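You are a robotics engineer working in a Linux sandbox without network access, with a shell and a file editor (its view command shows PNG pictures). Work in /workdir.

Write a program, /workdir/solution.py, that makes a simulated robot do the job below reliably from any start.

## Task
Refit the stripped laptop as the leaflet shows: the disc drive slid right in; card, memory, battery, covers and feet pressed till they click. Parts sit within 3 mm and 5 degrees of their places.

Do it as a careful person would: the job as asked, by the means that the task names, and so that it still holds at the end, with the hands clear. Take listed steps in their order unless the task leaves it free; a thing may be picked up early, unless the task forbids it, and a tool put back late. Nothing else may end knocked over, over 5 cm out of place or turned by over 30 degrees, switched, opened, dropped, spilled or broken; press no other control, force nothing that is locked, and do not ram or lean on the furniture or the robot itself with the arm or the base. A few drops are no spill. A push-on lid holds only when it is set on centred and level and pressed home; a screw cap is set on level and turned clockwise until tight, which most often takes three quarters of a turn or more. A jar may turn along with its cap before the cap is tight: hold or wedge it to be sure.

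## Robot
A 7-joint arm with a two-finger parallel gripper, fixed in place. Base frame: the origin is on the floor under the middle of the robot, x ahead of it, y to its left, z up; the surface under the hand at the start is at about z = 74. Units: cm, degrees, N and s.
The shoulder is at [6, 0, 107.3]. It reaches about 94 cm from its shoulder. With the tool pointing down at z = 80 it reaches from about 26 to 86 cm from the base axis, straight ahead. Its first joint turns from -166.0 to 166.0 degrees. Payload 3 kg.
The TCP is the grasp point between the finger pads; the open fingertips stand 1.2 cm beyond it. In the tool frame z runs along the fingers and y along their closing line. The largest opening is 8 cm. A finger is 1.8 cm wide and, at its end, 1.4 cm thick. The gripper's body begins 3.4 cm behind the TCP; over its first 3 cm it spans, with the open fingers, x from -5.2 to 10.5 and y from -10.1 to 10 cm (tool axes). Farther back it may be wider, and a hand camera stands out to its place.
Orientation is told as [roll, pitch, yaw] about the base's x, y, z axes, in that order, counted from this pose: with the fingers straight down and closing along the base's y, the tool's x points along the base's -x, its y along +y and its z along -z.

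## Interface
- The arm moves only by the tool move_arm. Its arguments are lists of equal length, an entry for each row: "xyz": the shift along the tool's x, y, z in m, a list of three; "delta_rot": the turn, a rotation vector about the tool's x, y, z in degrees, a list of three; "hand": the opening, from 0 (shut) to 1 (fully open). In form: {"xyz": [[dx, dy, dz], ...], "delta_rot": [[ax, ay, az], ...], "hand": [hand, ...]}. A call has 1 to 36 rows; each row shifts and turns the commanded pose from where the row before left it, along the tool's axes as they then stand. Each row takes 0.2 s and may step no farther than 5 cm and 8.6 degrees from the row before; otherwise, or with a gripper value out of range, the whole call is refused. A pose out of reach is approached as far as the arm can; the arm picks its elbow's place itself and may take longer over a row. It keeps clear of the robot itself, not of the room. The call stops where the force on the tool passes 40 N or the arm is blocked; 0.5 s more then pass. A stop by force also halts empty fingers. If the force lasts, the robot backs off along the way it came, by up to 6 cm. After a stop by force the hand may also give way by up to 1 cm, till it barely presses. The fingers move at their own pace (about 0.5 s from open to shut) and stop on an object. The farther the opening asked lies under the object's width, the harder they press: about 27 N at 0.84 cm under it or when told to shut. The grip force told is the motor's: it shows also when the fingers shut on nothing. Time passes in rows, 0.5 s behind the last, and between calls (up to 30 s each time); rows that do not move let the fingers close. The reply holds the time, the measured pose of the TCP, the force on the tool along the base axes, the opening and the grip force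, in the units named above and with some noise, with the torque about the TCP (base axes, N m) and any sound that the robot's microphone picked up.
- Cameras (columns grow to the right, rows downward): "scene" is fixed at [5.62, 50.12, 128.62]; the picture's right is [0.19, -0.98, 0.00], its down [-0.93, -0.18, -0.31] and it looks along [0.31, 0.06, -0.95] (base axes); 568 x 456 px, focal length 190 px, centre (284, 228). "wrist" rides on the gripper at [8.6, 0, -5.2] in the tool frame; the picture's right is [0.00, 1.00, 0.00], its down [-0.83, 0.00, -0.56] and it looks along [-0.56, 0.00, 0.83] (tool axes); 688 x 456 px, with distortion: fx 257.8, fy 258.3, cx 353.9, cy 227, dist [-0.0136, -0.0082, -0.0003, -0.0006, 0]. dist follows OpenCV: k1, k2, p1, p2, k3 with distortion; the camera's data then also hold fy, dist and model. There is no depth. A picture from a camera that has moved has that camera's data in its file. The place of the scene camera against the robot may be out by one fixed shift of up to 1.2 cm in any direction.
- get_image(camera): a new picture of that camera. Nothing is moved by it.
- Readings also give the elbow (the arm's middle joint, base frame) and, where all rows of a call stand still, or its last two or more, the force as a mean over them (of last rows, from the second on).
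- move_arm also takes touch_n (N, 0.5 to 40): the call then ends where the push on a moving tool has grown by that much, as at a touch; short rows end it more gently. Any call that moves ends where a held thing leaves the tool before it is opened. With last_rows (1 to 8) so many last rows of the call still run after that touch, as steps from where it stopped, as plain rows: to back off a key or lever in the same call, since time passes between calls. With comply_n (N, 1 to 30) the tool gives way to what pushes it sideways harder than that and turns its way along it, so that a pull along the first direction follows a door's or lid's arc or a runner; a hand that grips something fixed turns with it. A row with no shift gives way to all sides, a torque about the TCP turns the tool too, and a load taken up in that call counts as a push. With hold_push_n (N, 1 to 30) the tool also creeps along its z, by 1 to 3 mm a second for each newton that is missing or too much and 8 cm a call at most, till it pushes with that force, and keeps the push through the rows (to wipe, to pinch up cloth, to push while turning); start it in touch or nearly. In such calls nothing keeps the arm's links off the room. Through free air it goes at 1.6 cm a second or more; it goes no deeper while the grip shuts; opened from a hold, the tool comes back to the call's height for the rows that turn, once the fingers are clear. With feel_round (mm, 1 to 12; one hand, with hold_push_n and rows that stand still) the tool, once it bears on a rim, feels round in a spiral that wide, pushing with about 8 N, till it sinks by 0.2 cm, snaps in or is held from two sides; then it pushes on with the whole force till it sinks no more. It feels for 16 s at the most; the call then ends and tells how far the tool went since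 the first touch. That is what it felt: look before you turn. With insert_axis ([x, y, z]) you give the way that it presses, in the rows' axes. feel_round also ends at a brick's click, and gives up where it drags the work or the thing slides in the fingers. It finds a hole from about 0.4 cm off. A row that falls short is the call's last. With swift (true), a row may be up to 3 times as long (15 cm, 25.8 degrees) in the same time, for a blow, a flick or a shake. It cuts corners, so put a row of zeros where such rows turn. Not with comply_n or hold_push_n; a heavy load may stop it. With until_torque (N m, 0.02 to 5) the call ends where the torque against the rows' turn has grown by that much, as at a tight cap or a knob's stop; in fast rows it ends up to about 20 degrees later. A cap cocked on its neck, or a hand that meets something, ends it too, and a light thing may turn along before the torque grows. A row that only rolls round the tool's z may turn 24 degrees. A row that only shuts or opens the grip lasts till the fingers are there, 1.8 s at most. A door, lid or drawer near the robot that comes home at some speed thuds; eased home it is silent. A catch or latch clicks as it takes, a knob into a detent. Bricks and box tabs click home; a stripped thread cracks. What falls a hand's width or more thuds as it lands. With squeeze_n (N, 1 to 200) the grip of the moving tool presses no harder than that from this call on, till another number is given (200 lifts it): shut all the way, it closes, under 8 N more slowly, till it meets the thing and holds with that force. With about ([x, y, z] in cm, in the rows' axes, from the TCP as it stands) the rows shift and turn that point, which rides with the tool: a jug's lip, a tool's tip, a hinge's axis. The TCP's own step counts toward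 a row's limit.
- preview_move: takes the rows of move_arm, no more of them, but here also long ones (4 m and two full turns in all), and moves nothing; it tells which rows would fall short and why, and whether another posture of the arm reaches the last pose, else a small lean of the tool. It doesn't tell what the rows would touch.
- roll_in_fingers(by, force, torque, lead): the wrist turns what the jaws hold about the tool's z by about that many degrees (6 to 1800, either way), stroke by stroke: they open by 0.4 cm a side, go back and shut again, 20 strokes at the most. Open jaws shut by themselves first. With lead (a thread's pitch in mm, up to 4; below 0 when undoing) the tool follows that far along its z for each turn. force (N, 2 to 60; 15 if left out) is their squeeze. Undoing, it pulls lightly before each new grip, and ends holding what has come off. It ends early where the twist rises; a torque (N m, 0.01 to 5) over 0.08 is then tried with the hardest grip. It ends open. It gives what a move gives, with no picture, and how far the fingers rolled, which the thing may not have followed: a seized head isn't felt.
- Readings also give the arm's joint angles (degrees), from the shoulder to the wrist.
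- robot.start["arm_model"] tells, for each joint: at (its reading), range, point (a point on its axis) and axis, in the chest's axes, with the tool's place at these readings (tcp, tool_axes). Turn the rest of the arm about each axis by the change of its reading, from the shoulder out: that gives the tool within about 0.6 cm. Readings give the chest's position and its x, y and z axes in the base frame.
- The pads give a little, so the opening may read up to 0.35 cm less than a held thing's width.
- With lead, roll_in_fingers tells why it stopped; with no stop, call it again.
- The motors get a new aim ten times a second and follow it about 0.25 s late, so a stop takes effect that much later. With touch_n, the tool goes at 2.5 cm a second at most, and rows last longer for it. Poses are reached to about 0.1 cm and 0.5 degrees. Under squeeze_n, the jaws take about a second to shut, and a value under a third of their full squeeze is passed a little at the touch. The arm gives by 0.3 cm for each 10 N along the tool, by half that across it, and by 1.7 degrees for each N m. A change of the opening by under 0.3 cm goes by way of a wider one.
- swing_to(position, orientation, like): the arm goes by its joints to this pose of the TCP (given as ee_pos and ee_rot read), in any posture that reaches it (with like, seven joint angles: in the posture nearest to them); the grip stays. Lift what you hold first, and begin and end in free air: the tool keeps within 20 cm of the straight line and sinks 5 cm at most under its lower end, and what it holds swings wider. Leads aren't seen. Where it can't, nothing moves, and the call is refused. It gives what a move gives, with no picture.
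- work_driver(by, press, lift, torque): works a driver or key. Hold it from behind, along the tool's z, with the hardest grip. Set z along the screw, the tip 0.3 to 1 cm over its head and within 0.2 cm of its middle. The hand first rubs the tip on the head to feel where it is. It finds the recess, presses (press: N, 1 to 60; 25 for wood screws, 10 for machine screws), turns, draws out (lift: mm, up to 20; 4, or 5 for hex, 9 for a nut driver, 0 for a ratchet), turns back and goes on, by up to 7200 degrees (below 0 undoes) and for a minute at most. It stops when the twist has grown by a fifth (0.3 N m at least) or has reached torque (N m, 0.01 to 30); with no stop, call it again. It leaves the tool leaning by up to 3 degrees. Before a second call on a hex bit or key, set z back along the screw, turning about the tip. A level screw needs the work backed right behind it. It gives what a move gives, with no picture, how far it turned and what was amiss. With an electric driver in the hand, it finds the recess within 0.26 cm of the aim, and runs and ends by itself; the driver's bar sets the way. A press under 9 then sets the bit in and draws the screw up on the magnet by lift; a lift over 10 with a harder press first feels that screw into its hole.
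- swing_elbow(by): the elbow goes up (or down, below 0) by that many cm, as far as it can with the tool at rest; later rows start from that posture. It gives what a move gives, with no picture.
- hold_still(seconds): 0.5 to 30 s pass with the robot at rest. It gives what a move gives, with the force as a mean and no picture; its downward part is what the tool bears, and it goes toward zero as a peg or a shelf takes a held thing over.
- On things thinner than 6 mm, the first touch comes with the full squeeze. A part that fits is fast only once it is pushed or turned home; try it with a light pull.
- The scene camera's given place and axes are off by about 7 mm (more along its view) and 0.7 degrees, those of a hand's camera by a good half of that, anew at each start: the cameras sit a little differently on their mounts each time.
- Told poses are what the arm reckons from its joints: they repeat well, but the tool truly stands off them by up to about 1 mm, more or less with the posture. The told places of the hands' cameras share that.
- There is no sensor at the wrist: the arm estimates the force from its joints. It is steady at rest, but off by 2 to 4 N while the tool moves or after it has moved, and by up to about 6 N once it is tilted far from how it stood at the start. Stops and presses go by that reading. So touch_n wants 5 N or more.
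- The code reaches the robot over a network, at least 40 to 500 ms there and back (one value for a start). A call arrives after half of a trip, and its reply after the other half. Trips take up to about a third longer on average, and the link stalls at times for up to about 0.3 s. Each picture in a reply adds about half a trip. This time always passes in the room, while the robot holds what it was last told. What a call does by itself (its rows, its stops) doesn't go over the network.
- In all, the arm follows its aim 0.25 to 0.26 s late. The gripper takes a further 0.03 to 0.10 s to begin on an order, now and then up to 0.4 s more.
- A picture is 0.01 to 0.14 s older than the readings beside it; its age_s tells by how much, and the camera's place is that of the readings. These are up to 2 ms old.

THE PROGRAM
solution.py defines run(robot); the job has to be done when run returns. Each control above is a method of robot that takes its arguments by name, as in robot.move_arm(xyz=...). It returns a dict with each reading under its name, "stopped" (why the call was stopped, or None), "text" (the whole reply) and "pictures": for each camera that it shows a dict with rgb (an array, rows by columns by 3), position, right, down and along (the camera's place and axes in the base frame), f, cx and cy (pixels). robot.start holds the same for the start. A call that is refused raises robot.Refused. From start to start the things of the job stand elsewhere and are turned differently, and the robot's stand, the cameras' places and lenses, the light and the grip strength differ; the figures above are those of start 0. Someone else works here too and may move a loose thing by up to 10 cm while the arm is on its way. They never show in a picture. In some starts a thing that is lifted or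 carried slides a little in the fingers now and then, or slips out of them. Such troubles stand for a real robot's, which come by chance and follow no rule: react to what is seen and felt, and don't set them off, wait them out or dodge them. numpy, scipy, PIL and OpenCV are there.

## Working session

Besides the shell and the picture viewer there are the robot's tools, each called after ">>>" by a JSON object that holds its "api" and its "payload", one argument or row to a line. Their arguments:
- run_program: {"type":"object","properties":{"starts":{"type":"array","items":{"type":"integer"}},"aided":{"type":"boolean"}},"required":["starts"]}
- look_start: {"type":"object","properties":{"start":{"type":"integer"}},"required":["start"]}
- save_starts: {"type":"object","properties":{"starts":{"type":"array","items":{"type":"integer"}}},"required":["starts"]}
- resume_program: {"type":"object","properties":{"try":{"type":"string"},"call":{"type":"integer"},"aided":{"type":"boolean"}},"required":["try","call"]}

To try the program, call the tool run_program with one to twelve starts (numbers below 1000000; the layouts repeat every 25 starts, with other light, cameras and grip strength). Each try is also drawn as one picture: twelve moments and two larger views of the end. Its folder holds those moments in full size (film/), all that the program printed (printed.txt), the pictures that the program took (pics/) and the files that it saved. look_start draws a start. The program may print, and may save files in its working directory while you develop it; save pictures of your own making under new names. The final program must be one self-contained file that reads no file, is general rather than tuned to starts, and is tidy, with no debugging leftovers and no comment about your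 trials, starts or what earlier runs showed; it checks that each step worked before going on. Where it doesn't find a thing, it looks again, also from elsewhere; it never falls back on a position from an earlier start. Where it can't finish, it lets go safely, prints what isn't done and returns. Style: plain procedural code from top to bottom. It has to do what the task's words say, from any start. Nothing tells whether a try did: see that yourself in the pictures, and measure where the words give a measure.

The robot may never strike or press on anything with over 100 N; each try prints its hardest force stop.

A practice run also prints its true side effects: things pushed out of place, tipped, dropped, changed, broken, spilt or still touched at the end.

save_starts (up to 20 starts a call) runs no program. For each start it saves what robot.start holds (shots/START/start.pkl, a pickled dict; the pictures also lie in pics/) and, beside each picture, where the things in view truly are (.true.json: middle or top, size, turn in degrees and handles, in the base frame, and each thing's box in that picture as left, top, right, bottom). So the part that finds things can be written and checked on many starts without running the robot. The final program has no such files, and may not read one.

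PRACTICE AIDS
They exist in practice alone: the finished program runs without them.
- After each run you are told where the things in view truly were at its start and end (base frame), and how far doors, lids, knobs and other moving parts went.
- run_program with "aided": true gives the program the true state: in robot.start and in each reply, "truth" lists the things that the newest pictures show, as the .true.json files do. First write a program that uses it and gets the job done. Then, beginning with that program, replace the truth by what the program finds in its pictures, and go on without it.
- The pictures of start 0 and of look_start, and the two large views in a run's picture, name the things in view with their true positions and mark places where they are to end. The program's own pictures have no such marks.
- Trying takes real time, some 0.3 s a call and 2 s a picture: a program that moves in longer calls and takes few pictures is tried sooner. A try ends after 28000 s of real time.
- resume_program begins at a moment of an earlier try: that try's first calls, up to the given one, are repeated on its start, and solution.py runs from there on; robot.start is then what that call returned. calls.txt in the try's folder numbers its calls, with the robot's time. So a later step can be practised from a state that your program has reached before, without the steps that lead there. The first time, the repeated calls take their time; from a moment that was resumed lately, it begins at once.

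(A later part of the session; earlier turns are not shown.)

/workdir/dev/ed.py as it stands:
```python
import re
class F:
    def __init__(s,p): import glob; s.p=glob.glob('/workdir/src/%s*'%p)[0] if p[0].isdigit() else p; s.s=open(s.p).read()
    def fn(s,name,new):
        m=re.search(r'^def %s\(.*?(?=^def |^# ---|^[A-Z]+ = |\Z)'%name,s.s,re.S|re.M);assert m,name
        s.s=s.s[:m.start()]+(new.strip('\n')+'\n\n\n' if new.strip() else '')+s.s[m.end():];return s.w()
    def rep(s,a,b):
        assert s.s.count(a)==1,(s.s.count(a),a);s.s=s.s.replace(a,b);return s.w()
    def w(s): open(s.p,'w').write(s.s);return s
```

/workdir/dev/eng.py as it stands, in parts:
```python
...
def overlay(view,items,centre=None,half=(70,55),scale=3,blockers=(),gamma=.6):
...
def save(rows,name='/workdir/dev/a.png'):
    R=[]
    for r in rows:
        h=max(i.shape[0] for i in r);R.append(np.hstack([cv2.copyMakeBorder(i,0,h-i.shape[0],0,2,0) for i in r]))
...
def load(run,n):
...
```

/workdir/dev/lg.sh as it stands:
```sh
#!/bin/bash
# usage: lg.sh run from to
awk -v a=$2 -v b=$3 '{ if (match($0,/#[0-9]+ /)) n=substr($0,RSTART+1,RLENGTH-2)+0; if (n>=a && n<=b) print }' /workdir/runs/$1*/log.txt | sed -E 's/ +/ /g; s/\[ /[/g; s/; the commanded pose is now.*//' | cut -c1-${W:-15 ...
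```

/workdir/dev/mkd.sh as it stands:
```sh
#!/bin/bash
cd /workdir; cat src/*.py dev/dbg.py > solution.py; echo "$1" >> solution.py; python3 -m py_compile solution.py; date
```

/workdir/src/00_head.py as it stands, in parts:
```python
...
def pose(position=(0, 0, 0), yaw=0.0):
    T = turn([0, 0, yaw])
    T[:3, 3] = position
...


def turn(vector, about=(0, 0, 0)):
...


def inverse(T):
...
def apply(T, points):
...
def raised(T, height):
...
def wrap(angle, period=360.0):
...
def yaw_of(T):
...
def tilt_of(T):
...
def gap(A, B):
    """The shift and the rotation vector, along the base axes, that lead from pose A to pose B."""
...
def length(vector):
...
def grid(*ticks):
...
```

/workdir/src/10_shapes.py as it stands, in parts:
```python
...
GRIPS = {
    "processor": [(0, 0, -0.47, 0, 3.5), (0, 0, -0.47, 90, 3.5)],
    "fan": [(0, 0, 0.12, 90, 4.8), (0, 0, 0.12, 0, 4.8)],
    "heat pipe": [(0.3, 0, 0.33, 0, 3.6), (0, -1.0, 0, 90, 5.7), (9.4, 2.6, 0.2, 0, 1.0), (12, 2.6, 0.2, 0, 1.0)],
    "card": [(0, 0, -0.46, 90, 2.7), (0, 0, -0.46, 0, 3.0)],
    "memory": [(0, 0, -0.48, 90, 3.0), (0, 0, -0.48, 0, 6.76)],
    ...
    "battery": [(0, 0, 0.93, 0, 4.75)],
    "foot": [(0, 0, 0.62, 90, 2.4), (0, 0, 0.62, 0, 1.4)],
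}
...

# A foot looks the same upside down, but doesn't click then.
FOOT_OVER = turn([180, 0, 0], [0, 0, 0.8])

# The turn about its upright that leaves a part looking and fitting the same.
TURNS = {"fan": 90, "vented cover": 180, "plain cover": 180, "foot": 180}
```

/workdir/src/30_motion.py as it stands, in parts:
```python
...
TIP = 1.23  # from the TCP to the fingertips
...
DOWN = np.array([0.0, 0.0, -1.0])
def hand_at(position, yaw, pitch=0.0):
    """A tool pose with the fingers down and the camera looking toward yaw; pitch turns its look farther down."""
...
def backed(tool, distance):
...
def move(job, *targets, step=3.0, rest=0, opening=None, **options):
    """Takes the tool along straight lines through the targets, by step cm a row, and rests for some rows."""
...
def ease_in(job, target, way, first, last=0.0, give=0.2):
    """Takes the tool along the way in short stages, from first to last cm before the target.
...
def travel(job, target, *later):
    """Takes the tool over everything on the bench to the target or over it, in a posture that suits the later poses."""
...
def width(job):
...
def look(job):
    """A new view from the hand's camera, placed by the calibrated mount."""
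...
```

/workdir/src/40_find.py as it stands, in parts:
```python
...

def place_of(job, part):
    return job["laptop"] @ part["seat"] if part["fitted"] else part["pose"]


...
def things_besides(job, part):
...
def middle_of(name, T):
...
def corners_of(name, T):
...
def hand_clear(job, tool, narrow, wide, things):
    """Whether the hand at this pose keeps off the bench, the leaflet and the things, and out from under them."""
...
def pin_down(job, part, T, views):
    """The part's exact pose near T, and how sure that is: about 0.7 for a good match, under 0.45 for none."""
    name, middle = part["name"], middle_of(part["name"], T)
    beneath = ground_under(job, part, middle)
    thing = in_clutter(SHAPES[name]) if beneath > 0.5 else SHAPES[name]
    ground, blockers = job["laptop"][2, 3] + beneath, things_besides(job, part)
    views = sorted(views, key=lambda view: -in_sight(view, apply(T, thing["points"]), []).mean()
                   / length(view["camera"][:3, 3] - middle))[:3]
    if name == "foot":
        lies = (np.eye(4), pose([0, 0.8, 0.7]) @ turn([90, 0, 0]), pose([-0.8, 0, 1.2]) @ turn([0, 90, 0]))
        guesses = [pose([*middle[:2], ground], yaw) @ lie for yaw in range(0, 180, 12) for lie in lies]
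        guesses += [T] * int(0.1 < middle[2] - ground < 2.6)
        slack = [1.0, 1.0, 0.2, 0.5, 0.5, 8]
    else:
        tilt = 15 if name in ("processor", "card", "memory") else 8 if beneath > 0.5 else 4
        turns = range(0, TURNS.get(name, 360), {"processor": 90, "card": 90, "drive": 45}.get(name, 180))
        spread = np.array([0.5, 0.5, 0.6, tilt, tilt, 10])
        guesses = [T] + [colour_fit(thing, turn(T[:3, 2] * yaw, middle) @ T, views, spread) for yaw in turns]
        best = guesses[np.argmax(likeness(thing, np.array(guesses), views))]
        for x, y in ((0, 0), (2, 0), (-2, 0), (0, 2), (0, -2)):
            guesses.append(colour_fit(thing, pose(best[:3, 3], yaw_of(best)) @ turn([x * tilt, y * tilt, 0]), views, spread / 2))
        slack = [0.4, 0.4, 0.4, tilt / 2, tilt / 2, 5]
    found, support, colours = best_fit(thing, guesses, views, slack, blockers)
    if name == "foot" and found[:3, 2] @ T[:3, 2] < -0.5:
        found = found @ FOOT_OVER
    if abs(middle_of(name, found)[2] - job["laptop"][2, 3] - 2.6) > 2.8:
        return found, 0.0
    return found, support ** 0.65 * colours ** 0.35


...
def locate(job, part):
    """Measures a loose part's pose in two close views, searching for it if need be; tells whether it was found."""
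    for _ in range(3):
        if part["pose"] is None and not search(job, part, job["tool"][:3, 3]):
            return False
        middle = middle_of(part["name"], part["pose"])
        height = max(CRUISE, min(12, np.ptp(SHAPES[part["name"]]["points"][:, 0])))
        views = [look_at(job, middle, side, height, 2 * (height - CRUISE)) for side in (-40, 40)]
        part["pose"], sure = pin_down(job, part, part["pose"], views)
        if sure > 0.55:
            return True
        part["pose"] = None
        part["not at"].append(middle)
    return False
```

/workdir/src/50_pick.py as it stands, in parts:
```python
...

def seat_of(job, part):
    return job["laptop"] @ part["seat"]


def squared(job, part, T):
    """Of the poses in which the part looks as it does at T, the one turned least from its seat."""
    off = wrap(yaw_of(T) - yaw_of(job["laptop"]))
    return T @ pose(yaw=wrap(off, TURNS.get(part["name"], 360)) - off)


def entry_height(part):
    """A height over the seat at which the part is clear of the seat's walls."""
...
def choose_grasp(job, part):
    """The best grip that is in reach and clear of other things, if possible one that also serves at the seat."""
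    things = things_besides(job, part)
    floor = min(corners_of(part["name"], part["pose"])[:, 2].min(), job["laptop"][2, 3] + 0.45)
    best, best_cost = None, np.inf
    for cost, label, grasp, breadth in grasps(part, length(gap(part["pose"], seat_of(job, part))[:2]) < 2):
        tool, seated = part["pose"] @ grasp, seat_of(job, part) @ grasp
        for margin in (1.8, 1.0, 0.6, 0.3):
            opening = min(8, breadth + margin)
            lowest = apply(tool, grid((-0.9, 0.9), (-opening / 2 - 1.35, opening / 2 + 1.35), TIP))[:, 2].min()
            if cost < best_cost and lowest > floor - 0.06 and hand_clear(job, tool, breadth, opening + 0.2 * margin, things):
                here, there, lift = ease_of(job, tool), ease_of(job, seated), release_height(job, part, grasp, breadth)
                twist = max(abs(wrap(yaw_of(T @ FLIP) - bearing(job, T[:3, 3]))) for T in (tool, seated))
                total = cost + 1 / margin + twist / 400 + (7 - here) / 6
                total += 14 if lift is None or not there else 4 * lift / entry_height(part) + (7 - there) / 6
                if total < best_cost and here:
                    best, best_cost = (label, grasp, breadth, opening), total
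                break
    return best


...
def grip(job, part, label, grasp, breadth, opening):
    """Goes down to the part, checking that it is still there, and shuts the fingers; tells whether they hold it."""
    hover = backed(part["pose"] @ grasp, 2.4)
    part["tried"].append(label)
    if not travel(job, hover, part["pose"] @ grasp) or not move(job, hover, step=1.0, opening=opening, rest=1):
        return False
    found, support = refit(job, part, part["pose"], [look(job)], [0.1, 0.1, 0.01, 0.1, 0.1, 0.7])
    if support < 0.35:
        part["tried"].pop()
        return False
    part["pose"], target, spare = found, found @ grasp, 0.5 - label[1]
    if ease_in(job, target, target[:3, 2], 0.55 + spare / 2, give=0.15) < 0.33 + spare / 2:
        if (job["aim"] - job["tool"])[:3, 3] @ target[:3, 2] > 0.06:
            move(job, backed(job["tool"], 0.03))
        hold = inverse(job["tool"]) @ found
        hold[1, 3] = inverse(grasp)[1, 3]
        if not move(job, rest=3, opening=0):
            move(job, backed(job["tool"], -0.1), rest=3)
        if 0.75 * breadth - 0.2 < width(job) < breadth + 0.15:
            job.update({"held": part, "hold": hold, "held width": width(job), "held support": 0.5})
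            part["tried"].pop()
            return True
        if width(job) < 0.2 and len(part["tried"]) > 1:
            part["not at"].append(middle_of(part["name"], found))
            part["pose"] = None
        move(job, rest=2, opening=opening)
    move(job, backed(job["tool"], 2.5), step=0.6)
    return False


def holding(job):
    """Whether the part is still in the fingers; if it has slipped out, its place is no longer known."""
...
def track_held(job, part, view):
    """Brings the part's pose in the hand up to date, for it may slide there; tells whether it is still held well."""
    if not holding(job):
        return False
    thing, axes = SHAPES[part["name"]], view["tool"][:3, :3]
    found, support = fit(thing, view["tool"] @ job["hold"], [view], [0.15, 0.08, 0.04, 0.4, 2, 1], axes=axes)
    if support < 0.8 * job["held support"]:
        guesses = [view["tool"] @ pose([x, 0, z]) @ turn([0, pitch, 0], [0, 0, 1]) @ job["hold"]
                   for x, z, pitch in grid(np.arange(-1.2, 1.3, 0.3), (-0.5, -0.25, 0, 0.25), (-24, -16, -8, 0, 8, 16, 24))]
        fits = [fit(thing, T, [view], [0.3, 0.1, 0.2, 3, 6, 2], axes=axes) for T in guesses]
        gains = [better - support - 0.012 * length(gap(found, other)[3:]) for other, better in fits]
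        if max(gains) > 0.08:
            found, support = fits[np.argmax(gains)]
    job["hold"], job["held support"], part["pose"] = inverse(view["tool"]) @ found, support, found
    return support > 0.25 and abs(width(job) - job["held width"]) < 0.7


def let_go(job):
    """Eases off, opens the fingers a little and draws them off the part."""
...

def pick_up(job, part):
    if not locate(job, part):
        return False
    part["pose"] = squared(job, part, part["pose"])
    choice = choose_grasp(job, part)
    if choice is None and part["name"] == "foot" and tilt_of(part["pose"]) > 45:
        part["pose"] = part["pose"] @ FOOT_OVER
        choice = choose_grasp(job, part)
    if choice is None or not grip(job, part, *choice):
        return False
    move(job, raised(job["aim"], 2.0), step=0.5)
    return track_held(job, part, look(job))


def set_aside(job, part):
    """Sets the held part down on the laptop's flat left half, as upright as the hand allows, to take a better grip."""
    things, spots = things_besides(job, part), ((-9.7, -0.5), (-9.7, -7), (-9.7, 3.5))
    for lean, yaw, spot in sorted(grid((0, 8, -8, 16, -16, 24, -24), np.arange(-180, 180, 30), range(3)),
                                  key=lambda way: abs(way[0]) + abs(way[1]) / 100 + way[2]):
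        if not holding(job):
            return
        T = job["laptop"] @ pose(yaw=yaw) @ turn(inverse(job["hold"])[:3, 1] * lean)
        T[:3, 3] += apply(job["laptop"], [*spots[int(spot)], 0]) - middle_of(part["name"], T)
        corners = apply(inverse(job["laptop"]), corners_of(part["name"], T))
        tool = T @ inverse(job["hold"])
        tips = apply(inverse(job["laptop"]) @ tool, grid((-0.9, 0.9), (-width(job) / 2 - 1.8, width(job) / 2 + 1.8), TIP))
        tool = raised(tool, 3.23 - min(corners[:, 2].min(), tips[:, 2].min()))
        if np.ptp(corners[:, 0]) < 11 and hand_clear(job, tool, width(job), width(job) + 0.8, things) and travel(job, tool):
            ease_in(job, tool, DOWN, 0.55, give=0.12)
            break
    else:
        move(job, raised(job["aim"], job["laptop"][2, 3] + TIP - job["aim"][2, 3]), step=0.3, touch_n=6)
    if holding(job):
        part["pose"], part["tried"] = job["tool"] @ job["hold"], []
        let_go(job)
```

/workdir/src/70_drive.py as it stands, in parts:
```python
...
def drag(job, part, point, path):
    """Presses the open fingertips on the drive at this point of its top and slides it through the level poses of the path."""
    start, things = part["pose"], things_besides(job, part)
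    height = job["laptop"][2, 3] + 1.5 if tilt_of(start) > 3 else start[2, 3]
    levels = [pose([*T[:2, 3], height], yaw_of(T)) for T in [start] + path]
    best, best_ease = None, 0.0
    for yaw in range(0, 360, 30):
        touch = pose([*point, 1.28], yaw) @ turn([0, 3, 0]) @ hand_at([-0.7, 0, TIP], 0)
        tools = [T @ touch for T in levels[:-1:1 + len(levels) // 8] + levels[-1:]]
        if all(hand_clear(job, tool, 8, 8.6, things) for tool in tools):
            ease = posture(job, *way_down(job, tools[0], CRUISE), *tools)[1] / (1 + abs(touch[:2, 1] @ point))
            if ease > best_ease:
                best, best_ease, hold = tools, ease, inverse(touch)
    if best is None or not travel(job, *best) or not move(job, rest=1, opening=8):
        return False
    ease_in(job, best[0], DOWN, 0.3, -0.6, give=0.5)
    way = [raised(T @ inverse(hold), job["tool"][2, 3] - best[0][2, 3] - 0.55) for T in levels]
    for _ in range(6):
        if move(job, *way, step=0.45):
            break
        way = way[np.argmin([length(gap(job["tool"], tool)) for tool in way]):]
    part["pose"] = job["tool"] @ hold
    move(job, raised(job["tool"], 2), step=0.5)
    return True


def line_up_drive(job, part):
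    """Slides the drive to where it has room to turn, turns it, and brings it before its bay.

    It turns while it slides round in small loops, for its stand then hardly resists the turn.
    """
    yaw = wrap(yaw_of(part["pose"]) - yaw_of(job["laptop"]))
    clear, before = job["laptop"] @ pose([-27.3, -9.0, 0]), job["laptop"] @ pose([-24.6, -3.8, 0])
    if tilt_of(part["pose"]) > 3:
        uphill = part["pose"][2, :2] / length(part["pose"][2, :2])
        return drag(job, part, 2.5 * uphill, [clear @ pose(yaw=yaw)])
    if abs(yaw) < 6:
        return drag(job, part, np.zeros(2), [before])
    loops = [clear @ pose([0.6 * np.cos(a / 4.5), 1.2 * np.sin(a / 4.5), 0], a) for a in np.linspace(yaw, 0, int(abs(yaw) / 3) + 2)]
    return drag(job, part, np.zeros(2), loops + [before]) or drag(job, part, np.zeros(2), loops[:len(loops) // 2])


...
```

```bash
cd /workdir && cat dev/eng.py; cat dev/mv.py; cat dev/fp.py; ls runs | tail -20; df -h . | tail -1
```

```text
import glob,pickle,os,sys,time
for f in sorted(glob.glob('/workdir/src/*.py')): exec(compile(open(f).read(),f,'exec'),globals())
np.set_printoptions(suppress=True,linewidth=200,precision=2)
def views21():
    out={}
    for n,v in pickle.load(open('/workdir/dev/views21.pkl','rb')).items():
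        K=v['K'];w=make_view(dict(rgb=v['rgb'],f=K[0,0],fy=K[1,1],cx=K[0,2],cy=K[1,2],dist=v['dist'],position=v['C'],right=v['R'][:,0],down=v['R'][:,1],along=v['R'][:,2]))
        c0=pose(v['C0']);c0[:3,:3]=v['R0'];w['tool']=c0@inverse(M0);w['blockers']=[(shape(finger_pieces(8)),w['tool'])];out[n]=w
    return out
M0=pose([8.6,0,-5.2]);a=np.radians(34.25);M0[:3,:3]=np.array([[0,1,0],[-np.cos(a),0,-np.sin(a)],[-np.sin(a),0,np.cos(a)]]).T
def overlay(view,items,centre=None,half=(70,55),scale=3,blockers=(),gamma=.6):
    H,W=view['image'].shape[:2]
    c=np.array([W//2,H//2]) if centre is None else project(view,np.array(centre,float)).round().astype(int)
    if centre is None: half=(W//2-1,H//2-1)
    c=np.clip(c,0,[W-1,H-1])
    im=cv2.getRectSubPix((255*(view['image']/255)**gamma).astype(np.uint8),(2*half[0]+1,2*half[1]+1),(int(c[0]),int(c[1])))
    im=cv2.resize(im,None,fx=scale,fy=scale,interpolation=cv2.INTER_CUBIC if scale>1 else cv2.INTER_AREA)
    for k,(th,T) in enumerate(items):
        P=apply(T,th['points']);P=P[in_sight(view,P,list(items)+list(blockers))]
        for u in (project(view,P)-c+half+.5)*scale:
            x,y=int(round(u[0])),int(round(u[1]))
            if x>0 and y>0: im[y-1:y+1,x-1:x+1]=[(255,0,0),(255,0,255),(0,255,255)][min(k,2)]
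    return im[::-1,::-1].copy()
def save(rows,name='/workdir/dev/a.png'):
    R=[]
    for r in rows:
        h=max(i.shape[0] for i in r);R.append(np.hstack([cv2.copyMakeBorder(i,0,h-i.shape[0],0,2,0) for i in r]))
    w=max(i.shape[1] for i in R);cv2.imwrite(name,np.vstack([cv2.copyMakeBorder(i,0,2,0,w-i.shape[1],0) for i in R])[:,:,::-1])
def chunks(l,n): return [l[i:i+n] for i in range(0,len(l),n)]
def label(im,t): im=np.ascontiguousarray(im); cv2.putText(im,str(t),(3,13),0,.45,(0,0,0),3); cv2.putText(im,str(t),(3,13),0,.45,(255,255,0),1); return im
if os.path.exists('/workdir/dev/a.png'): os.remove('/workdir/dev/a.png')
def line_report(name,thing,pieces,obs,thr=0.025):
    E=[p for p in pieces if p[0]=='edge'];rows={}
    for v,T,bl in obs:
        P,g,o,c,seen=match_edges(v,thing,T,bl,3)
        for l,gi,oi,ci in zip(thing['lines'][seen],g@T[:3,:3],o,c): rows.setdefault(l,[]).append((*gi,oi,ci))
    for l,r in sorted(rows.items()):
        r=np.array(r);d=np.zeros(3)
        if r[:,4].sum()<12 and r[:,4].mean()>.3:continue
        for s in(4,3,2,1.5,1.5):
            w=trust(r[:,3]-r[:,:3]@d,r[:,4],s);d=np.linalg.solve((r[:,:3].T*w)@r[:,:3]+np.eye(3)*(100+w.sum()*3),(r[:,:3].T*w)@r[:,3])
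        sup=np.mean(r[:,4]*np.exp(-(r[:,3]-r[:,:3]@d)**2/1.5))
        if length(d)>thr and len(r)>10: print('  ',name,np.array(E[l][1]),np.array(E[l][2]),'d',d,'n',len(r),'sup %.2f'%sup)

exec(open('/workdir/dev/xlib.py').read())
def survey_of(path):
    S=pickle.load(open(path,'rb'))
    for v in S['views']: v['image']=v['image'].astype(np.float32);v['blockers']=[(shape(finger_pieces(8),.1),v['tool'])]
    T={}
    for tr in S['truth']:
        for t in tr or []: T[(t['name'],round(t['centre'][0]),round(t['centre'][1]))]=t
    S['things']=list(T.values());S['P']=truth_poses(S['things'])
    return S
def load(run,n):
    d=pickle.load(open(glob.glob(f'/workdir/runs/{run}*/v{n}.pkl')[0],'rb'));v=d['view'];job=d['job']
    v['image']=cv2.GaussianBlur(cv2.imdecode(d['rgb'],1).astype(np.float32),(0,0),.6);v['blockers']=[(shape(finger_pieces(d['width']),.1),v['tool'])]
    v['job']=job;v['truth']=d['truth'];job['reading']={'gripper_width':d['width']}
    return classify(v,job['white'] if job['white'] is not None else white_of([v]))
def rel(job,T):
    R=inverse(job['laptop'])@T;return np.r_[R[:3,3],gap(np.eye(4),pose(yaw=-yaw_of(R))@R)[3:5],yaw_of(R)]
# usage: mv.py run word : when did the true pose of the thing change
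import pickle,glob,re,sys
run,word=sys.argv[1:3];last={}
for n in sorted(int(re.findall(r'v(\d+)',f)[-1]) for f in glob.glob(f'/workdir/runs/{run}*/v*.pkl')):
    d=pickle.load(open(glob.glob(f'/workdir/runs/{run}*/v{n}.pkl')[0],'rb'))
    for t in d['truth'] or []:
        k=(tuple(t['centre']),t['yaw'],t.get('tilt'))
        if word in t['name']: last.setdefault(k,[n,n])[1]=n
print(*['%s:%s'%(v,k) for k,v in last.items()],sep='\n')
exec(open('/workdir/dev/eng.py').read())
# usage: fp.py run index n1 n2 .. : search part index in those views
vs=[load(sys.argv[1],n) for n in sys.argv[3:]];job=vs[-1]['job'];part=job['parts'][int(sys.argv[2])];part['not at']=[];part['fitted']=False
_p=pin_down
def pin_down(*a):
    r=_p(*a);o.append('%s %.2f'%(rel(job,r[0])[[0,1,2,5]].round(1),r[1]));return r
for c in (False,True)[int(os.environ.get("C",0)):]:
    part['pose']=None;o=[];t=time.time();find_part(job,part,vs,c);print(part['name'],c,'%.0fs'%(time.time()-t),*o[:6],'=>',None if part['pose'] is None else rel(job,part['pose']))
if part['pose'] is not None: save([[overlay(v,[(SHAPES[part['name']],part['pose'])],part['pose'][:3,3],half=(110,80),scale=2) for v in vs[:3]]])
021_start0
021_start17
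021_start21
021_start4
022_start0
022_start17
022_start21
022_start4
023_start17
023_start4
024_start0
024_start17
024_start19
024_start6
025_start0
025_start6
026_start0
026_start16
026_start19
026_start3
/dev/vda        252G  4.2G   78G   6% /
```

View /workdir/start0/pics/000_scene.png

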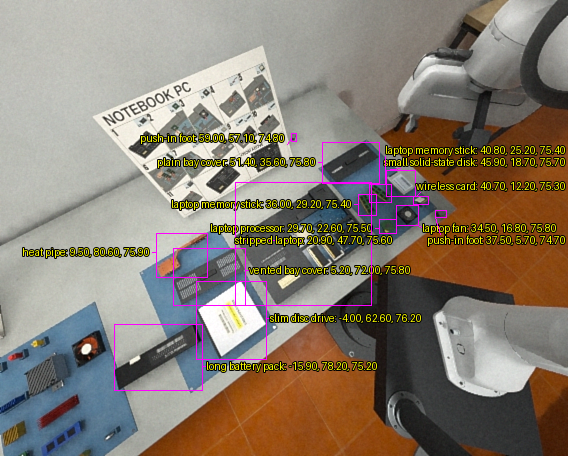

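```bash
cd /workdir && for r in 026_start0 026_start3; do echo == $r; awk '/===== 1[12]/{p=1} p' runs/$r/log.txt | grep -E "=====|pin foot|grasp|held|-> (grip|put_in|inspect|locate|search)|set_aside|press" | sed -E 's/ +/ /g; s/\[ /[/g' | cut -c1-130 | awk '/pin foot/{n++; if(n>2) next} !/pin foot/{n=0} {print}' | head -42; done
python3 - <<'E'
import json,glob
for s in list(range(25))+[46,71,96]:
    o={}
    for f in glob.glob(f'/workdir/shots/{s}/pics/*.true.json'):
        d=json.load(open(f)); d=d if isinstance(d,list) else d.get('things',d)
        for t in d:
            if 'foot' in t['name']: o[tuple(t['centre'])]=(t['centre'][2],t.get('tilt'))
    print(s,list(o.values()),end='; ')
E
```

```text
== 026_start0
===== 11 foot call 556
 pin foot ([20.35 33.77 -0.01 0.26 0.1 43.89],0.77) (v561,v566)
-> locate True
grasp ((0, np.float64(0.0)), '[20.98 33.12 2.1 -0.11 47.26 -46.15]', 4.2, 'lift', np.float64(0.0))
-> grip True
held [0.95 -0.04 -2.13 0.18 -47.63 0. ] yaw 90.1 s 0.62 at [20.27 33.66 2.01 -0.32 0.04 43.76] v581 True
 held [1.05 -0.02 -2.12 -0.02 -48.38 -0. ] yaw 89.9 s 0.76 at [13.51 8.67 5.41 -0.65 0.09 -0.22] v592 True
 held [1. -0.03 -2.12 -0.03 -47.32 0. ] yaw 89.8 s 0.67 at [13.5 8.81 3.64 1.14 0.23 -0.34] v594 True
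-> put_in True
===== 12 foot call 602
 pin foot ([41.42 -18.67 0.59 90.13 0.33 162.13],0.68) (v610,v613)
-> locate True
grasp ((0, np.float64(0.0)), '[42.06 -16.65 1.48 -0.23 43.13 72.26]', 4.2, 'lift', None)
-> grip True
held [-0.91 -0.04 -2.44 0.3 48.35 -0. ] yaw -90.7 s 0.62 at [41.45 -18.68 2.7 -91.19 -0.79 -18.47] v626 True
-> put_in False
set_aside foot
-> set_aside None
 pin foot ([-9.8 -0.46 3.18 -0.06 -0.01 91.14],0.52) (v647,v650)
 pin foot ([-19.41 -14.42 0.14 -0.01 0.01 42.65],0.29) (v654,v657)
 -> search True
 pin foot ([-11.65 -2.06 3.19 -0.23 0.13 179.13],0.48) (v661,v664)
 pin foot ([19.86 15.21 0.27 -0. 0.01 179.86],0.29) (v668,v671)
 -> search True
 pin foot ([-9.81 -0.44 3.16 0.02 -0.18 90.74],0.55) (v675,v678)
-> locate False
 pin foot ([19.98 15.22 0.26 -0.02 -0.02 175.34],0.27) (v682,v685)
 pin foot ([-20.17 -14.15 1.01 90.01 0.03 90.39],0.23) (v682,v685)
 -> search True
 pin foot ([-9.83 -0.48 3.17 -0.06 0.23 91.1 ],0.50) (v689,v692)
 pin foot ([19.75 15.23 0.85 90.01 -0.1 92.27],0.24) (v696,v699)
 -> search True
 pin foot ([-4.62 8.84 3.23 0.09 -0.15 -147.35],0.40) (v702,v705)
 pin foot ([-0.18 -20.23 1.33 0. 89.97 175.7 ],0.44) (v709,v712)
 -> search True
 pin foot ([1.35 4.7 2.61 0.01 89.97 89.89],0.30) (v716,v719)
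-> locate False
 pin foot ([4.74 -22.99 1.36 -0. 90.01 170.81],0.48) (v723,v726)
 pin foot ([40.09 15.29 0.86 89.99 -0. 124.44],0.20) (v723,v726)
 -> search True
 pin foot ([5.38 -22.9 -0.04 -0.02 -0.09 -179.45],0.17) (v730,v733)
 pin foot ([-8.99 10.46 3.9 90.02 -0.01 91.4 ],0.26) (v737,v740)
== 026_start3
===== 11 foot call 584
 pin foot ([27.69 24.38 0.69 90.22 0.13 -178.99],0.71) (v589,v594)
-> locate True
grasp None
grasp ((0, np.float64(0.0)), '[27.7 23.87 1.59 0.09 42.78 -88.87]', 4.2, 'lift', None)
-> grip True
held [-0.82 -0.01 -2.19 -0.11 45.19 0. ] yaw 90.1 s 0.53 at [27.51 25.87 2.68 88.18 -0.43 1.5 ] v612 True
-> put_in False
set_aside foot
-> set_aside None
 pin foot ([-10.4 -0.66 3.9 90.22 -0.54 90.96],0.46) (v635,v638)
 pin foot ([-18.94 5.86 0.5 89.98 -0.03 89.66],0.43) (v642,v645)
 -> search True
 pin foot ([-12.06 -2.75 3.94 90.24 0.07 179.49],0.44) (v649,v652)
 pin foot ([-18.93 -14.5 0.1 -0.01 0. 53.38],0.23) (v656,v659)
 -> search True
 pin foot ([11.17 -0.14 3.86 90.37 0.01 90.13],0.26) (v663,v666)
-> locate False
 pin foot ([-13.61 -13.33 0.85 90. -0. -172.84],0.09) (v670,v673)
 pin foot ([23.98 17.79 0.89 90.01 0. 179.45],0.19) (v670,v673)
 -> search True
 pin foot ([-10.37 -0.61 3.87 90.16 -0.35 89.86],0.51) (v677,v680)
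 pin foot ([-18.99 -16.4 1.34 0.05 89.92 115.13],0.24) (v684,v687)
 -> search True
 pin foot ([12.1 1.22 3.22 -0.03 0.02 91.16],0.35) (v691,v694)
 pin foot ([23.99 17.02 0.13 -0. -0.04 -179.65],0.19) (v698,v701)
 -> search True
 pin foot ([0.09 -0.17 3.15 -0.3 -0.04 90.07],0.29) (v705,v708)
-> locate False
 pin foot ([-17.19 -12.86 0.14 0. 0.02 90.6 ],0.25) (v712,v715)
 pin foot ([42.75 2.78 1.38 0. 90.01 57.48],0.25) (v712,v715)
 -> search True
 pin foot ([-4.44 8.52 3.28 -0.48 0.01 179.84],0.50) (v719,v722)
 pin foot ([-18.53 4.32 0.85 90. -0.12 90.06],0.57) (v726,v729)
 -> search True
 pin foot ([-16.92 3.3 1.31 0.05 90. 100.61],0.26) (v733,v736)
 pin foot ([-17.3 -9.71 1.15 -0.07 89.98 -156.03],0.27) (v740,v743)
 -> search True
 pin foot ([-17.32 -10.17 3.78 89.94 -0.02 90.28],0.26) (v747,v750)
-> locate False
 pin foot ([-9.3 -22.92 1.44 0.1 90.02 169.68],0.35) (v754,v757)
 pin foot ([-19.76 -14.89 0.12 0.02 0.05 106.26],0.25) (v754,v757)
0 [(74.8, 0), (74.7, 90)]; 1 [(74.8, 0), (74.8, 0)]; 2 [(74.8, 0), (74.8, 0)]; 3 [(74.8, 0), (74.8, 0)]; 4 [(75.1, 0), (74.8, 0)]; 5 [(74.8, 0), (74.8, 0)]; 6 [(75.1, 0), (74.8, 0)]; 7 [(75.1, 0), (74.8, 0)]; 8 [(74.8, 0), (74.8, 0)]; 9 [(74.8, 0), (74.8, 0)]; 10 [(74.8, 0), (74.8, 0)]; 11 [(75.1, 0), (74.8, 0)]; 12 [(74.8, 0), (74.8, 0)]; 13 [(74.8, 0), (75.1, 0)]; 14 [(74.8, 0), (74.8, 0)]; 15 [(74.8, 0), (74.8, 0)]; 16 [(74.8, 0), (75.1, 0)]; 17 [(74.8, 0), (74.8, 0)]; 18 [(74.8, 0), (74.8, 0)]; 19 [(74.8, 0), (75.1, 0)]; 20 [(74.8, 0), (74.8, 0)]; 21 [(74.8, 0), (75.1, 0)]; 22 [(74.8, 0), (75.1, 0)]; 23 [(74.8, 0), (74.8, 0)]; 24 [(74.8, 0), (74.8, 0)]; 46 [(74.8, 0), (75.1, 0)]; 71 [(74.8, 0), (75.1, 0)]; 96 [(74.8, 0), (75.1, 0)]; 
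```

```bash
cd /workdir && cat > /tmp/a.py <<'E'
exec(open('/workdir/dev/eng.py').read())
rows=[]
for run,ns,c in (('026_start0',(647,650,654),(-9.8,-0.46,4)),('026_start3',(635,638,642),(-10.4,-.66,4))):
    r=[]
    for n in ns:
        v=load(run,n);r.append(overlay(v,[],apply(v['job']['laptop'],c),half=(100,70),scale=2,gamma=.7))
    rows.append(r)
save(rows)
E
python3 /tmp/a.py
```

```text
(no output)
```

View /workdir/dev/a.png

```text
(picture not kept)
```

```bash
cd /workdir && grep -n "FOOT_OVER\|FOOT_TURNS" src/*.py | cut -c1-110 && cp -r src src_v2 && ls
```

```text
src/10_shapes.py:219:FOOT_OVER = turn([180, 0, 0], [0, 0, 0.8])
src/40_find.py:162:        found = found @ FOOT_OVER
src/50_pick.py:52:                    ways.append((cost, (rank, short), FOOT_OVER @ grasp if inverted else gra
src/50_pick.py:150:        part["pose"] = part["pose"] @ FOOT_OVER
src/60_place.py:82:            part["pose"] = part["pose"] @ FOOT_OVER
__pycache__
dev
pics
runs
shots
solution.py
src
src_v1
src_v2
start0
```

```bash
cd /workdir && cat > /tmp/e.py <<'E'
exec(open('dev/ed.py').read())
F('10').rep('"foot": [(0, 0, 0.62, 90, 2.4), (0, 0, 0.62, 0, 1.4)],','"foot": [(0, 0, 0.62, 0, 1.4), (0, 0, 0.62, 90, 2.4)],')
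F('10').rep('''# A foot looks the same upside down, but doesn't click then.
FOOT_OVER = turn([180, 0, 0], [0, 0, 0.8])
''','''# A foot looks alike after each quarter turn about its length; on its side it feels wider, upside down it doesn't click.
FOOT_ROLLS = [turn([angle, 0, 0], [0, 0, 0.8]) for angle in (0, 90, 180, 270)]

# A place before the drive's bay, on the stand that leads to it, with room for the drive to turn.
BEFORE_BAY = (-27.3, -9.0, 1.5)
''')
F('70').rep('job["laptop"] @ pose([-27.3, -9.0, 0])','job["laptop"] @ pose(BEFORE_BAY)').rep('job["laptop"][2, 3] + 1.5 if tilt_of(start) > 3','job["laptop"][2, 3] + BEFORE_BAY[2] if tilt_of(start) > 3')
F('40').rep('''    if name == "foot" and found[:3, 2] @ T[:3, 2] < -0.5:
        found = found @ FOOT_OVER
''','''    if name == "foot":
        found = max((found @ roll for roll in FOOT_ROLLS), key=lambda other: round(other[:3, 2] @ T[:3, 2]))
''').rep('middle[2] - ground < 2.6','middle[2] - ground < 3').rep('''        if sure > 0.55:
''','''        if sure > (0.4 if part["placed"] and at_seat(job, part) else 0.55):
''').rep('''def place_of(job, part):
    return job["laptop"] @ part["seat"] if part["fitted"] else part["pose"]
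''','''def seat_of(job, part):
    return job["laptop"] @ part["seat"]


def at_seat(job, part):
    return length(gap(part["pose"], seat_of(job, part))[:2]) < 2


def place_of(job, part):
    return seat_of(job, part) if part["fitted"] else part["pose"]
''')
f=F('50').fn('seat_of','').fn('squared','''
def alike(job, part):
    """The poses that the part may as well be taken to lie in: the one turned least from its seat, and more for a foot."""
    off = wrap(yaw_of(part["pose"]) - yaw_of(job["laptop"]))
    poses = [part["pose"] @ pose(yaw=wrap(off, TURNS.get(part["name"], 360)) - off)]
    if part["name"] == "foot":
        poses.append(poses[0] @ pose(yaw=180))
        if 45 < tilt_of(part["pose"]) < 135 and not part["placed"]:
            poses += [T @ FOOT_ROLLS[2] for T in poses]
    return poses
''').fn('grasps','''
def grasps(job, part, T):
    """Ways to grip the part at this pose: each with a cost, the pose, a label, the tool's pose in its frame, and the width.

    A part is carried in a full grip; one that lies at its seat is better taken by the fingertips, to set it deeper.
    """
    ways, inverted = [], part["name"] == "foot" and tilt_of(T) > 135
    depth_cost = 1 if at_seat(job, part) and not inverted else 10
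    for rank, (x, y, tip, yaw, breadth) in enumerate(GRIPS[part["name"]]):
        for flip, short in grid((0, 180), (0, 0.25, 0.5)):
            slope = np.degrees(np.arcsin(np.clip((T @ pose(yaw=yaw + flip))[2, 1], -1, 1)))
            failures = sum(1 + (short == other) for same, other in part["tried"] if same == rank)
            for roll in {0.0, -slope / 2, -slope} if 3 < abs(slope) < 42 else {0.0}:
                for pitch in (47, -47) if inverted else (0, 10, -10, 20, -20, 30, -30, 47, -47):
                    height = tip + short + 0.9 * abs(np.sin(np.radians(pitch))) - breadth / 2 * abs(np.sin(np.radians(roll)))
                    grasp = pose([x, y, 0], yaw + flip) @ turn([roll, 0, 0]) @ backed(hand_at([0, 0, height], 0, pitch), TIP)
                    cost = rank + abs(pitch) / 8 + abs(roll) / 4 + short * depth_cost + 2 * failures
                    ways.append((cost, T, (rank, short), FOOT_ROLLS[2] @ grasp if inverted else grasp, breadth))
    return ways
''').rep('''    for cost, label, grasp, breadth in grasps(part, length(gap(part["pose"], seat_of(job, part))[:2]) < 2):
        tool, seated = part["pose"] @ grasp, seat_of(job, part) @ grasp
''','''    ways = [way for T in alike(job, part) for way in grasps(job, part, T)]
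    for cost, T, label, grasp, breadth in sorted(ways, key=lambda way: way[0]):
        tool, seated = T @ grasp, seat_of(job, part) @ grasp
''').rep('''best, best_cost = (label, grasp, breadth, opening), total''','''best, best_cost, part["pose"] = (label, grasp, breadth, opening), total, T''').rep('''        if 0.75 * breadth - 0.2 < width(job) < breadth + 0.15:
''','''        if part["name"] == "foot" and breadth < width(job) < 1.7:
            part["pose"] = found @ FOOT_ROLLS[1]
        elif 0.75 * breadth - 0.2 < width(job) < breadth + 0.15:
''').rep('if max(gains) > 0.08:','if max(gains) > (0.3 if part["name"] == "foot" else 0.08):').fn('pick_up','''
def pick_up(job, part):
    choice = choose_grasp(job, part) if locate(job, part) else None
    if choice is None or not grip(job, part, *choice):
        return False
    move(job, raised(job["aim"], 2.0), step=0.5)
    return track_held(job, part, look(job))
''').fn('set_aside','''
def set_aside(job, part):
    """Sets the held part down, as upright as the hand allows, to take a better grip.

    It goes on the laptop's flat left half; a foot, which hardly shows there, goes on the drive's empty stand.
    """
    things, leans = things_besides(job, part), (0, 8, -8, 16, -16, 24, -24)
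    spots = [(-9.7, -0.5, 3.2), (-9.7, -7, 3.2), (-9.7, 3.5, 3.2)]
    if part["name"] == "foot":
        spots, leans = [BEFORE_BAY] + spots, leans + (90, -90)
    for lean, yaw, number in sorted(grid(leans, np.arange(-180, 180, 30), range(len(spots))),
                                    key=lambda way: abs(wrap(way[0], 90)) + abs(way[0]) / 40 + abs(way[1]) / 100 + 5 * way[2]):
        if not holding(job):
            return
        T = job["laptop"] @ pose(yaw=yaw) @ turn(inverse(job["hold"])[:3, 1] * lean)
        T[:3, 3] += apply(job["laptop"], spots[number]) - middle_of(part["name"], T)
        corners = apply(inverse(job["laptop"]), corners_of(part["name"], T))
        tool = T @ inverse(job["hold"])
        tips = apply(inverse(job["laptop"]) @ tool, grid((-0.9, 0.9), (-width(job) / 2 - 1.8, width(job) / 2 + 1.8), TIP))
        tool = raised(tool, spots[number][2] + 0.03 - min(corners[:, 2].min(), tips[:, 2].min()))
        if np.ptp(corners[:, 0]) < 11 and hand_clear(job, tool, width(job), width(job) + 0.8, things) and travel(job, tool):
            ease_in(job, tool, DOWN, 0.55, give=0.12)
            break
    else:
        move(job, raised(job["aim"], job["laptop"][2, 3] + TIP - job["aim"][2, 3]), step=0.3, touch_n=6)
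    if holding(job):
        part["pose"], part["tried"] = job["tool"] @ job["hold"], []
        let_go(job)
''')
E
python3 /tmp/e.py && ls runs/026_start0/job1[12]* runs/026_start3/job1[12]* && grep -n "^ *55[4-8]\|^ *60[0-3]" runs/026_start0/calls.txt | head; dev/mkd.sh "LIMIT=900;GO_ON=False;VERBOSE=True;RESUME='/workdir/runs/026_start0/job11_556.pkl'"
```

```text
runs/026_start0/job11_556.pkl
runs/026_start0/job12_602.pkl
runs/026_start3/job11_584.pkl
554:554 935.7 s move_arm
555:555 937.0 s move_arm
556:556 939.1 s move_arm
557:557 940.2 s move_arm
558:558 943.6 s swing_to
600:600 1012.1 s move_arm
601:601 1013.9 s move_arm
602:602 1016.0 s move_arm
603:603 1017.3 s move_arm
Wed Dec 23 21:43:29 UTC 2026
```

>>> {"api": "resume_program", "payload": {
  "try": "026_start0",
  "call": 556,
  "aided": true
}}

```text
start 0: the program ran to its end; ended at 1449 s after 315 calls; force stops 0; side effects: none; picture: runs/027_start0/film.png
truly, at the start (base frame, cm): laptop processor middle [29.7, 22.6, 75.5], turned -56.0 degrees; heat pipe middle [9.5, 80.6, 75.9], turned -45.0 degrees; laptop fan middle [34.5, 16.8, 75.8], turned -45.0 degrees; small solid-state disk middle [45.9, 18.7, 75.7], turned 45.0 degrees; slim disc drive middle [-4.0, 62.6, 76.2], turned -45.0 degrees; wireless card middle [40.7, 12.2, 75.3], turned -48.0 degrees; laptop memory stick middle [36.0, 29.2, 75.4], turned -57.0 degrees; laptop memory stick middle [40.8, 25.2, 75.4], turned -33.0 degrees; long battery pack middle [-15.9, 78.2, 75.2], turned 130.0 degrees; vented bay cover middle [5.2, 72.0, 75.8], turned -49.0 degrees; plain bay cover middle [51.4, 35.6, 75.8], turned -45.0 degrees; push-in foot middle [59.0, 57.1, 74.8], turned 179.0 degrees; push-in foot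 middle [37.5, 5.7, 74.7], turned -64.0 degrees; stripped laptop middle [20.9, 47.7, 75.6], turned -45.0 degrees
truly, at the end (base frame, cm): slim disc drive middle [10.8, 52.8, 76.1], turned -45.0 degrees; long battery pack middle [27.2, 54.3, 76.5], turned -45.0 degrees; vented bay cover middle [26.3, 44.0, 77.5], turned -45.0 degrees; plain bay cover middle [20.4, 38.2, 77.5], turned -45.0 degrees; push-in foot middle [36.5, 44.5, 77.5], turned 135.0 degrees; push-in foot middle [-5.2, 63.0, 76.3], turned -25.0 degrees; stripped laptop middle [20.7, 47.8, 75.6], turned -45.0 degrees; leaflet middle [42.2, 77.5, 87.3], turned -45.0 degrees
11 foot 556 OK grip put_ insp:0.01,0.07,0.09,2.5,-2.1,-0.75 snap pres
12 foot 620 FAILED grip put_:False set_ grip put_:False set_ grip put_:False set_ grip put_:False set_ grip put_:False
fitted 12 clicks 7 calls 871 t 1448.0 real 239 L [20.71 47.88 74.05] -45.15
```

```bash
cd /workdir && cat > dev/sh.sh <<'E'
#!/bin/bash
# usage: sh.sh run pattern-of-start lines : short log from a section on
awk -v p="$2" '$0~p{f=1} f' /workdir/runs/$1*/log.txt | grep -E "=====|pin |grasp|held|ease_in|no travel|heard|-> (grip|put_in|inspect|locate|search)|set_aside|press" | sed -E 's/np.float64//g; s/ +/ /g; s/\[ /[/g' | cut -c1-130 | awk '/pin /{n++; if(n>2) next} !/pin /{n=0} {print}' | head -${3:-40}
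E
chmod +x dev/sh.sh; dev/sh.sh 027 "===== 11" 48; W=110 dev/lg.sh 027 630 645
```

```text
===== 11 foot call 556
 pin foot ([20.34 33.74 0.02 0.37 0.19 44.91],0.76) (v561,v566)
-> locate True
grasp ((1, (0.0)), '[20.99 33.1 2.13 -0.22 47.37 -45.17]', 4.2, 'lift', (0.0))
 ease_in [20.94 33.06 2.13 -0.21 47.37 -45.28] ((0.8),) left 0.02
-> grip True
held [0.77 0.02 -2.18 -0. -45.55 -0. ] yaw 90.0 s 0.80 at [20.25 33.78 2.12 1.83 0.1 44.82] v583 True
 held [0.79 0.03 -2.18 0.2 -46.8 -0. ] yaw 90.3 s 0.68 at [13.55 8.81 5.4 -1.34 -0.04 0.31] v595 True
 held [0.82 0.01 -2.17 -0.13 -48.14 0. ] yaw 89.8 s 0.93 at [13.5 8.73 3.63 -1.7 0.17 -0.18] v597 True
 ease_in [13.49 7.73 4.79 0.13 48.14 -89.8 ] (0.8, (0.52)) left 0.55
-> put_in True
 pin foot ([13.48 8.83 2.81 0.51 -0.08 0.09],0.65) (v609,v612)
-> inspect [0.01 0.07 0.09 2.51 -2.08 -0.75]
press foot 0.45
 #619 mo t1048 [13.51 8.93 5.48 -0.1 0. 0.25] F [-0.1 -1.3 4.7] w 0.0 ('heard', 'snap')
 ease_in [13.51 8.87 5.53 0. 0. -0. ] ((0.5918495626042812), -0.45, 0.45) left -0.05
-> press None
===== 12 foot call 620
 pin foot ([41.47 -18.62 0.62 90.2 0.4 161.55],0.67) (v624,v627)
-> locate True
grasp ((1, (0.0)), '[42.13 -16.6 1.51 -0.28 43.2 71.71]', 4.2, 'lift', None)
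 ease_in [42.12 -16.55 1.51 -0.28 43.2 71.62] ((0.8),) left 0.35
-> grip True
held [-0.98 0.03 -2.43 -0.31 46.55 -0. ] yaw -90.2 s 0.69 at [41.43 -18.56 2.68 -89.5 -0.46 -18.48] v643 True
-> put_in False
set_aside foot
 ease_in [-28.07 -7.61 3.26 0.31 43.45 120.46] (0.55,) left 0.01
-> set_aside None
 pin foot ([-26.86 -9.69 2.16 -89.86 0.17 30.32],0.64) (v661,v664)
-> locate True
grasp ((1, (0.0)), '[-27.92 -7.86 3.06 0.12 42.86 120.26]', 4.2, 'lift', None)
 ease_in [-27.92 -7.8 3.06 0.12 42.86 120.19] ((0.8),) left 0.02
-> grip True
held [-0.89 0.01 -2.13 0.17 44.09 0. ] yaw -89.9 s 0.87 at [-26.88 -9.56 4.14 -86.94 0.17 30.29] v677 True
-> put_in False
set_aside foot
 ease_in [-27.97 -7.83 3.04 -0.17 45.91 119.79] (0.55,) left -0.00
-> set_aside None
 pin foot ([-26.88 -9.73 2.17 -90.17 0.32 29.94],0.62) (v690,v693)
-> locate True
grasp ((1, (0.0)), '[-27.93 -7.89 3.06 0.22 43.17 119.82]', 4.2, 'lift', None)
 ease_in [-27.93 -7.84 3.06 0.22 43.17 119.84] ((0.8),) left -0.04
-> grip True
held [-0.87 0. -2.08 -0.02 43.96 0. ] yaw -90.2 s 0.79 at [-26.87 -9.63 4.17 -87.2 0.16 29.87] v709 True
-> put_in False
set_aside foot
 ease_in [-27.95 -7.88 3.03 0.02 46.04 120.24] (0.55,) left 0.02
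-> set_aside None
 #631 mo t1072 [42.67 -15.02 3.25 -0.08 43.1 71.59] F [-2.1 1.1 1.5] w 4.19
 -> refit ([41.46 -18.57 0.62 -90.2 -0.4 -18.53],0.75)
 #633 mo t1075 [42.31 -15.96 2.11 -0.08 43.1 71.59] F [-2.1 1.4 1.9] w 4.19
 #634 mo t1076 [42.23 -16.06 2.12 -0.08 43.1 71.59] F [-1.8 0.8 1.6] w 4.19
 #635 mo t1077 [42.32 -16.11 2.05 -0.08 43.1 71.59] F [-1.8 0.9 1.9] w 4.19
 #636 mo t1078 [42.36 -15.99 2.05 -0.08 43.1 71.59] F [-2.1 1.3 2. ] w 4.19
 #637 mo t1079 [42.21 -16.17 1.91 -0.08 43.1 71.59] F [-1.6 1.5 1.2] w 4.19
 #638 mo t1080 [42.22 -16.33 1.79 -0.08 43.1 71.59] F [-1.8 2.1 2.6] w 4.19
 #639 mo t1082 [42.2 -16.34 1.78 0.08 42.9 71.62] F [0.3 3. 7.6] w 4.18
 ease_in [42.12 -16.55 1.51 -0.28 43.2 71.62] (np.float64(0.8),) left 0.35
 #640 mo t1083 [42.19 -16.35 1.78 0.16 43. 71.58] F [-1.9 0.9 1.3] w 4.19
 #641 mo t1084 [42.19 -16.33 1.78 0.08 43. 71.62] F [-2. 0.7 1.2] w 2.27
-> grip True
#642 mo t1086 [42.21 -16.31 3.79 0.08 43. 71.62] F [-1.2 1.5 0.2] w 2.27
held [-0.98 0.03 -2.43 -0.31 46.55 -0. ] yaw -90.2 s 0.69 at [41.43 -18.56 2.68 -89.5 -0.46 -18.48] v643 True
put_in foot
-> put_in False
set_aside foot
 #644 mo t1088 [42.23 -16.3 7.54 0.08 43. 71.62] F [-2. -0.9 -0.3] w 2.27
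```

```bash
cd /workdir && cat > /tmp/e.py <<'E'
exec(open('dev/ed.py').read())
F('50').rep('spots, leans = [BEFORE_BAY] + spots, leans + (90, -90)','spots, leans = [BEFORE_BAY], leans + (98, -98, 106, -106, 114, -114)').rep('abs(wrap(way[0], 90)) + abs(way[0]) / 40 + abs(way[1]) / 100 + 5 * way[2]','abs(way[0]) + abs(way[1]) / 100 + way[2]')
F('60').rep('FOOT_OVER','FOOT_ROLLS[2]')
E
python3 /tmp/e.py; grep -c FOOT_OVER src/*.py | grep -v ":0"; ls runs/027_start0/job*; dev/mkd.sh "LIMIT=900;GO_ON=False;VERBOSE=True;RESUME='/workdir/runs/027_start0/job12_620.pkl'"; sed -n '1,2p;620p' runs/027_start0/calls.txt
```

```text
runs/027_start0/job11_556.pkl
runs/027_start0/job12_620.pkl
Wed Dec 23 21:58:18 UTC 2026
1 3.8 s swing_to
2 4.2 s get_image
620 1050.2 s move_arm
```

>>> {"api": "resume_program", "payload": {
  "try": "027_start0",
  "call": 620,
  "aided": true
}}

```text
start 0: the program ran to its end; ended at 1818 s after 388 calls; force stops 0; side effects: none; picture: runs/028_start0/film.png
truly, at the start (base frame, cm): laptop processor middle [29.7, 22.6, 75.5], turned -56.0 degrees; heat pipe middle [9.5, 80.6, 75.9], turned -45.0 degrees; laptop fan middle [34.5, 16.8, 75.8], turned -45.0 degrees; small solid-state disk middle [45.9, 18.7, 75.7], turned 45.0 degrees; slim disc drive middle [-4.0, 62.6, 76.2], turned -45.0 degrees; wireless card middle [40.7, 12.2, 75.3], turned -48.0 degrees; laptop memory stick middle [36.0, 29.2, 75.4], turned -57.0 degrees; laptop memory stick middle [40.8, 25.2, 75.4], turned -33.0 degrees; long battery pack middle [-15.9, 78.2, 75.2], turned 130.0 degrees; vented bay cover middle [5.2, 72.0, 75.8], turned -49.0 degrees; plain bay cover middle [51.4, 35.6, 75.8], turned -45.0 degrees; push-in foot middle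 [59.0, 57.1, 74.8], turned 179.0 degrees; push-in foot middle [37.5, 5.7, 74.7], turned -64.0 degrees; stripped laptop middle [20.9, 47.7, 75.6], turned -45.0 degrees
truly, at the end (base frame, cm): slim disc drive middle [10.8, 52.8, 76.1], turned -45.0 degrees; long battery pack middle [27.2, 54.3, 76.4], turned -45.0 degrees; vented bay cover middle [26.2, 44.0, 77.5], turned -45.0 degrees; plain bay cover middle [20.4, 38.2, 77.5], turned -45.0 degrees; push-in foot middle [36.5, 44.5, 77.5], turned 135.0 degrees; push-in foot middle [-5.0, 60.9, 76.2], turned 135.0 degrees; stripped laptop middle [20.7, 47.8, 75.6], turned -45.0 degrees; leaflet middle [42.2, 77.5, 87.3], turned -45.0 degrees
12 foot 620 FAILED grip put_:False set_ sear grip put_ insp:-0.01,0.02,-0.06,2.2,0.29,1.4 pres insp:-0.03,0.02,-0.07,2.8,0.02,0.16 grip put_:False set_ sear sear
fitted 12 clicks 7 calls 1008 t 1817.6 real 528 L [20.62 47.87 74.05] -45.31
```

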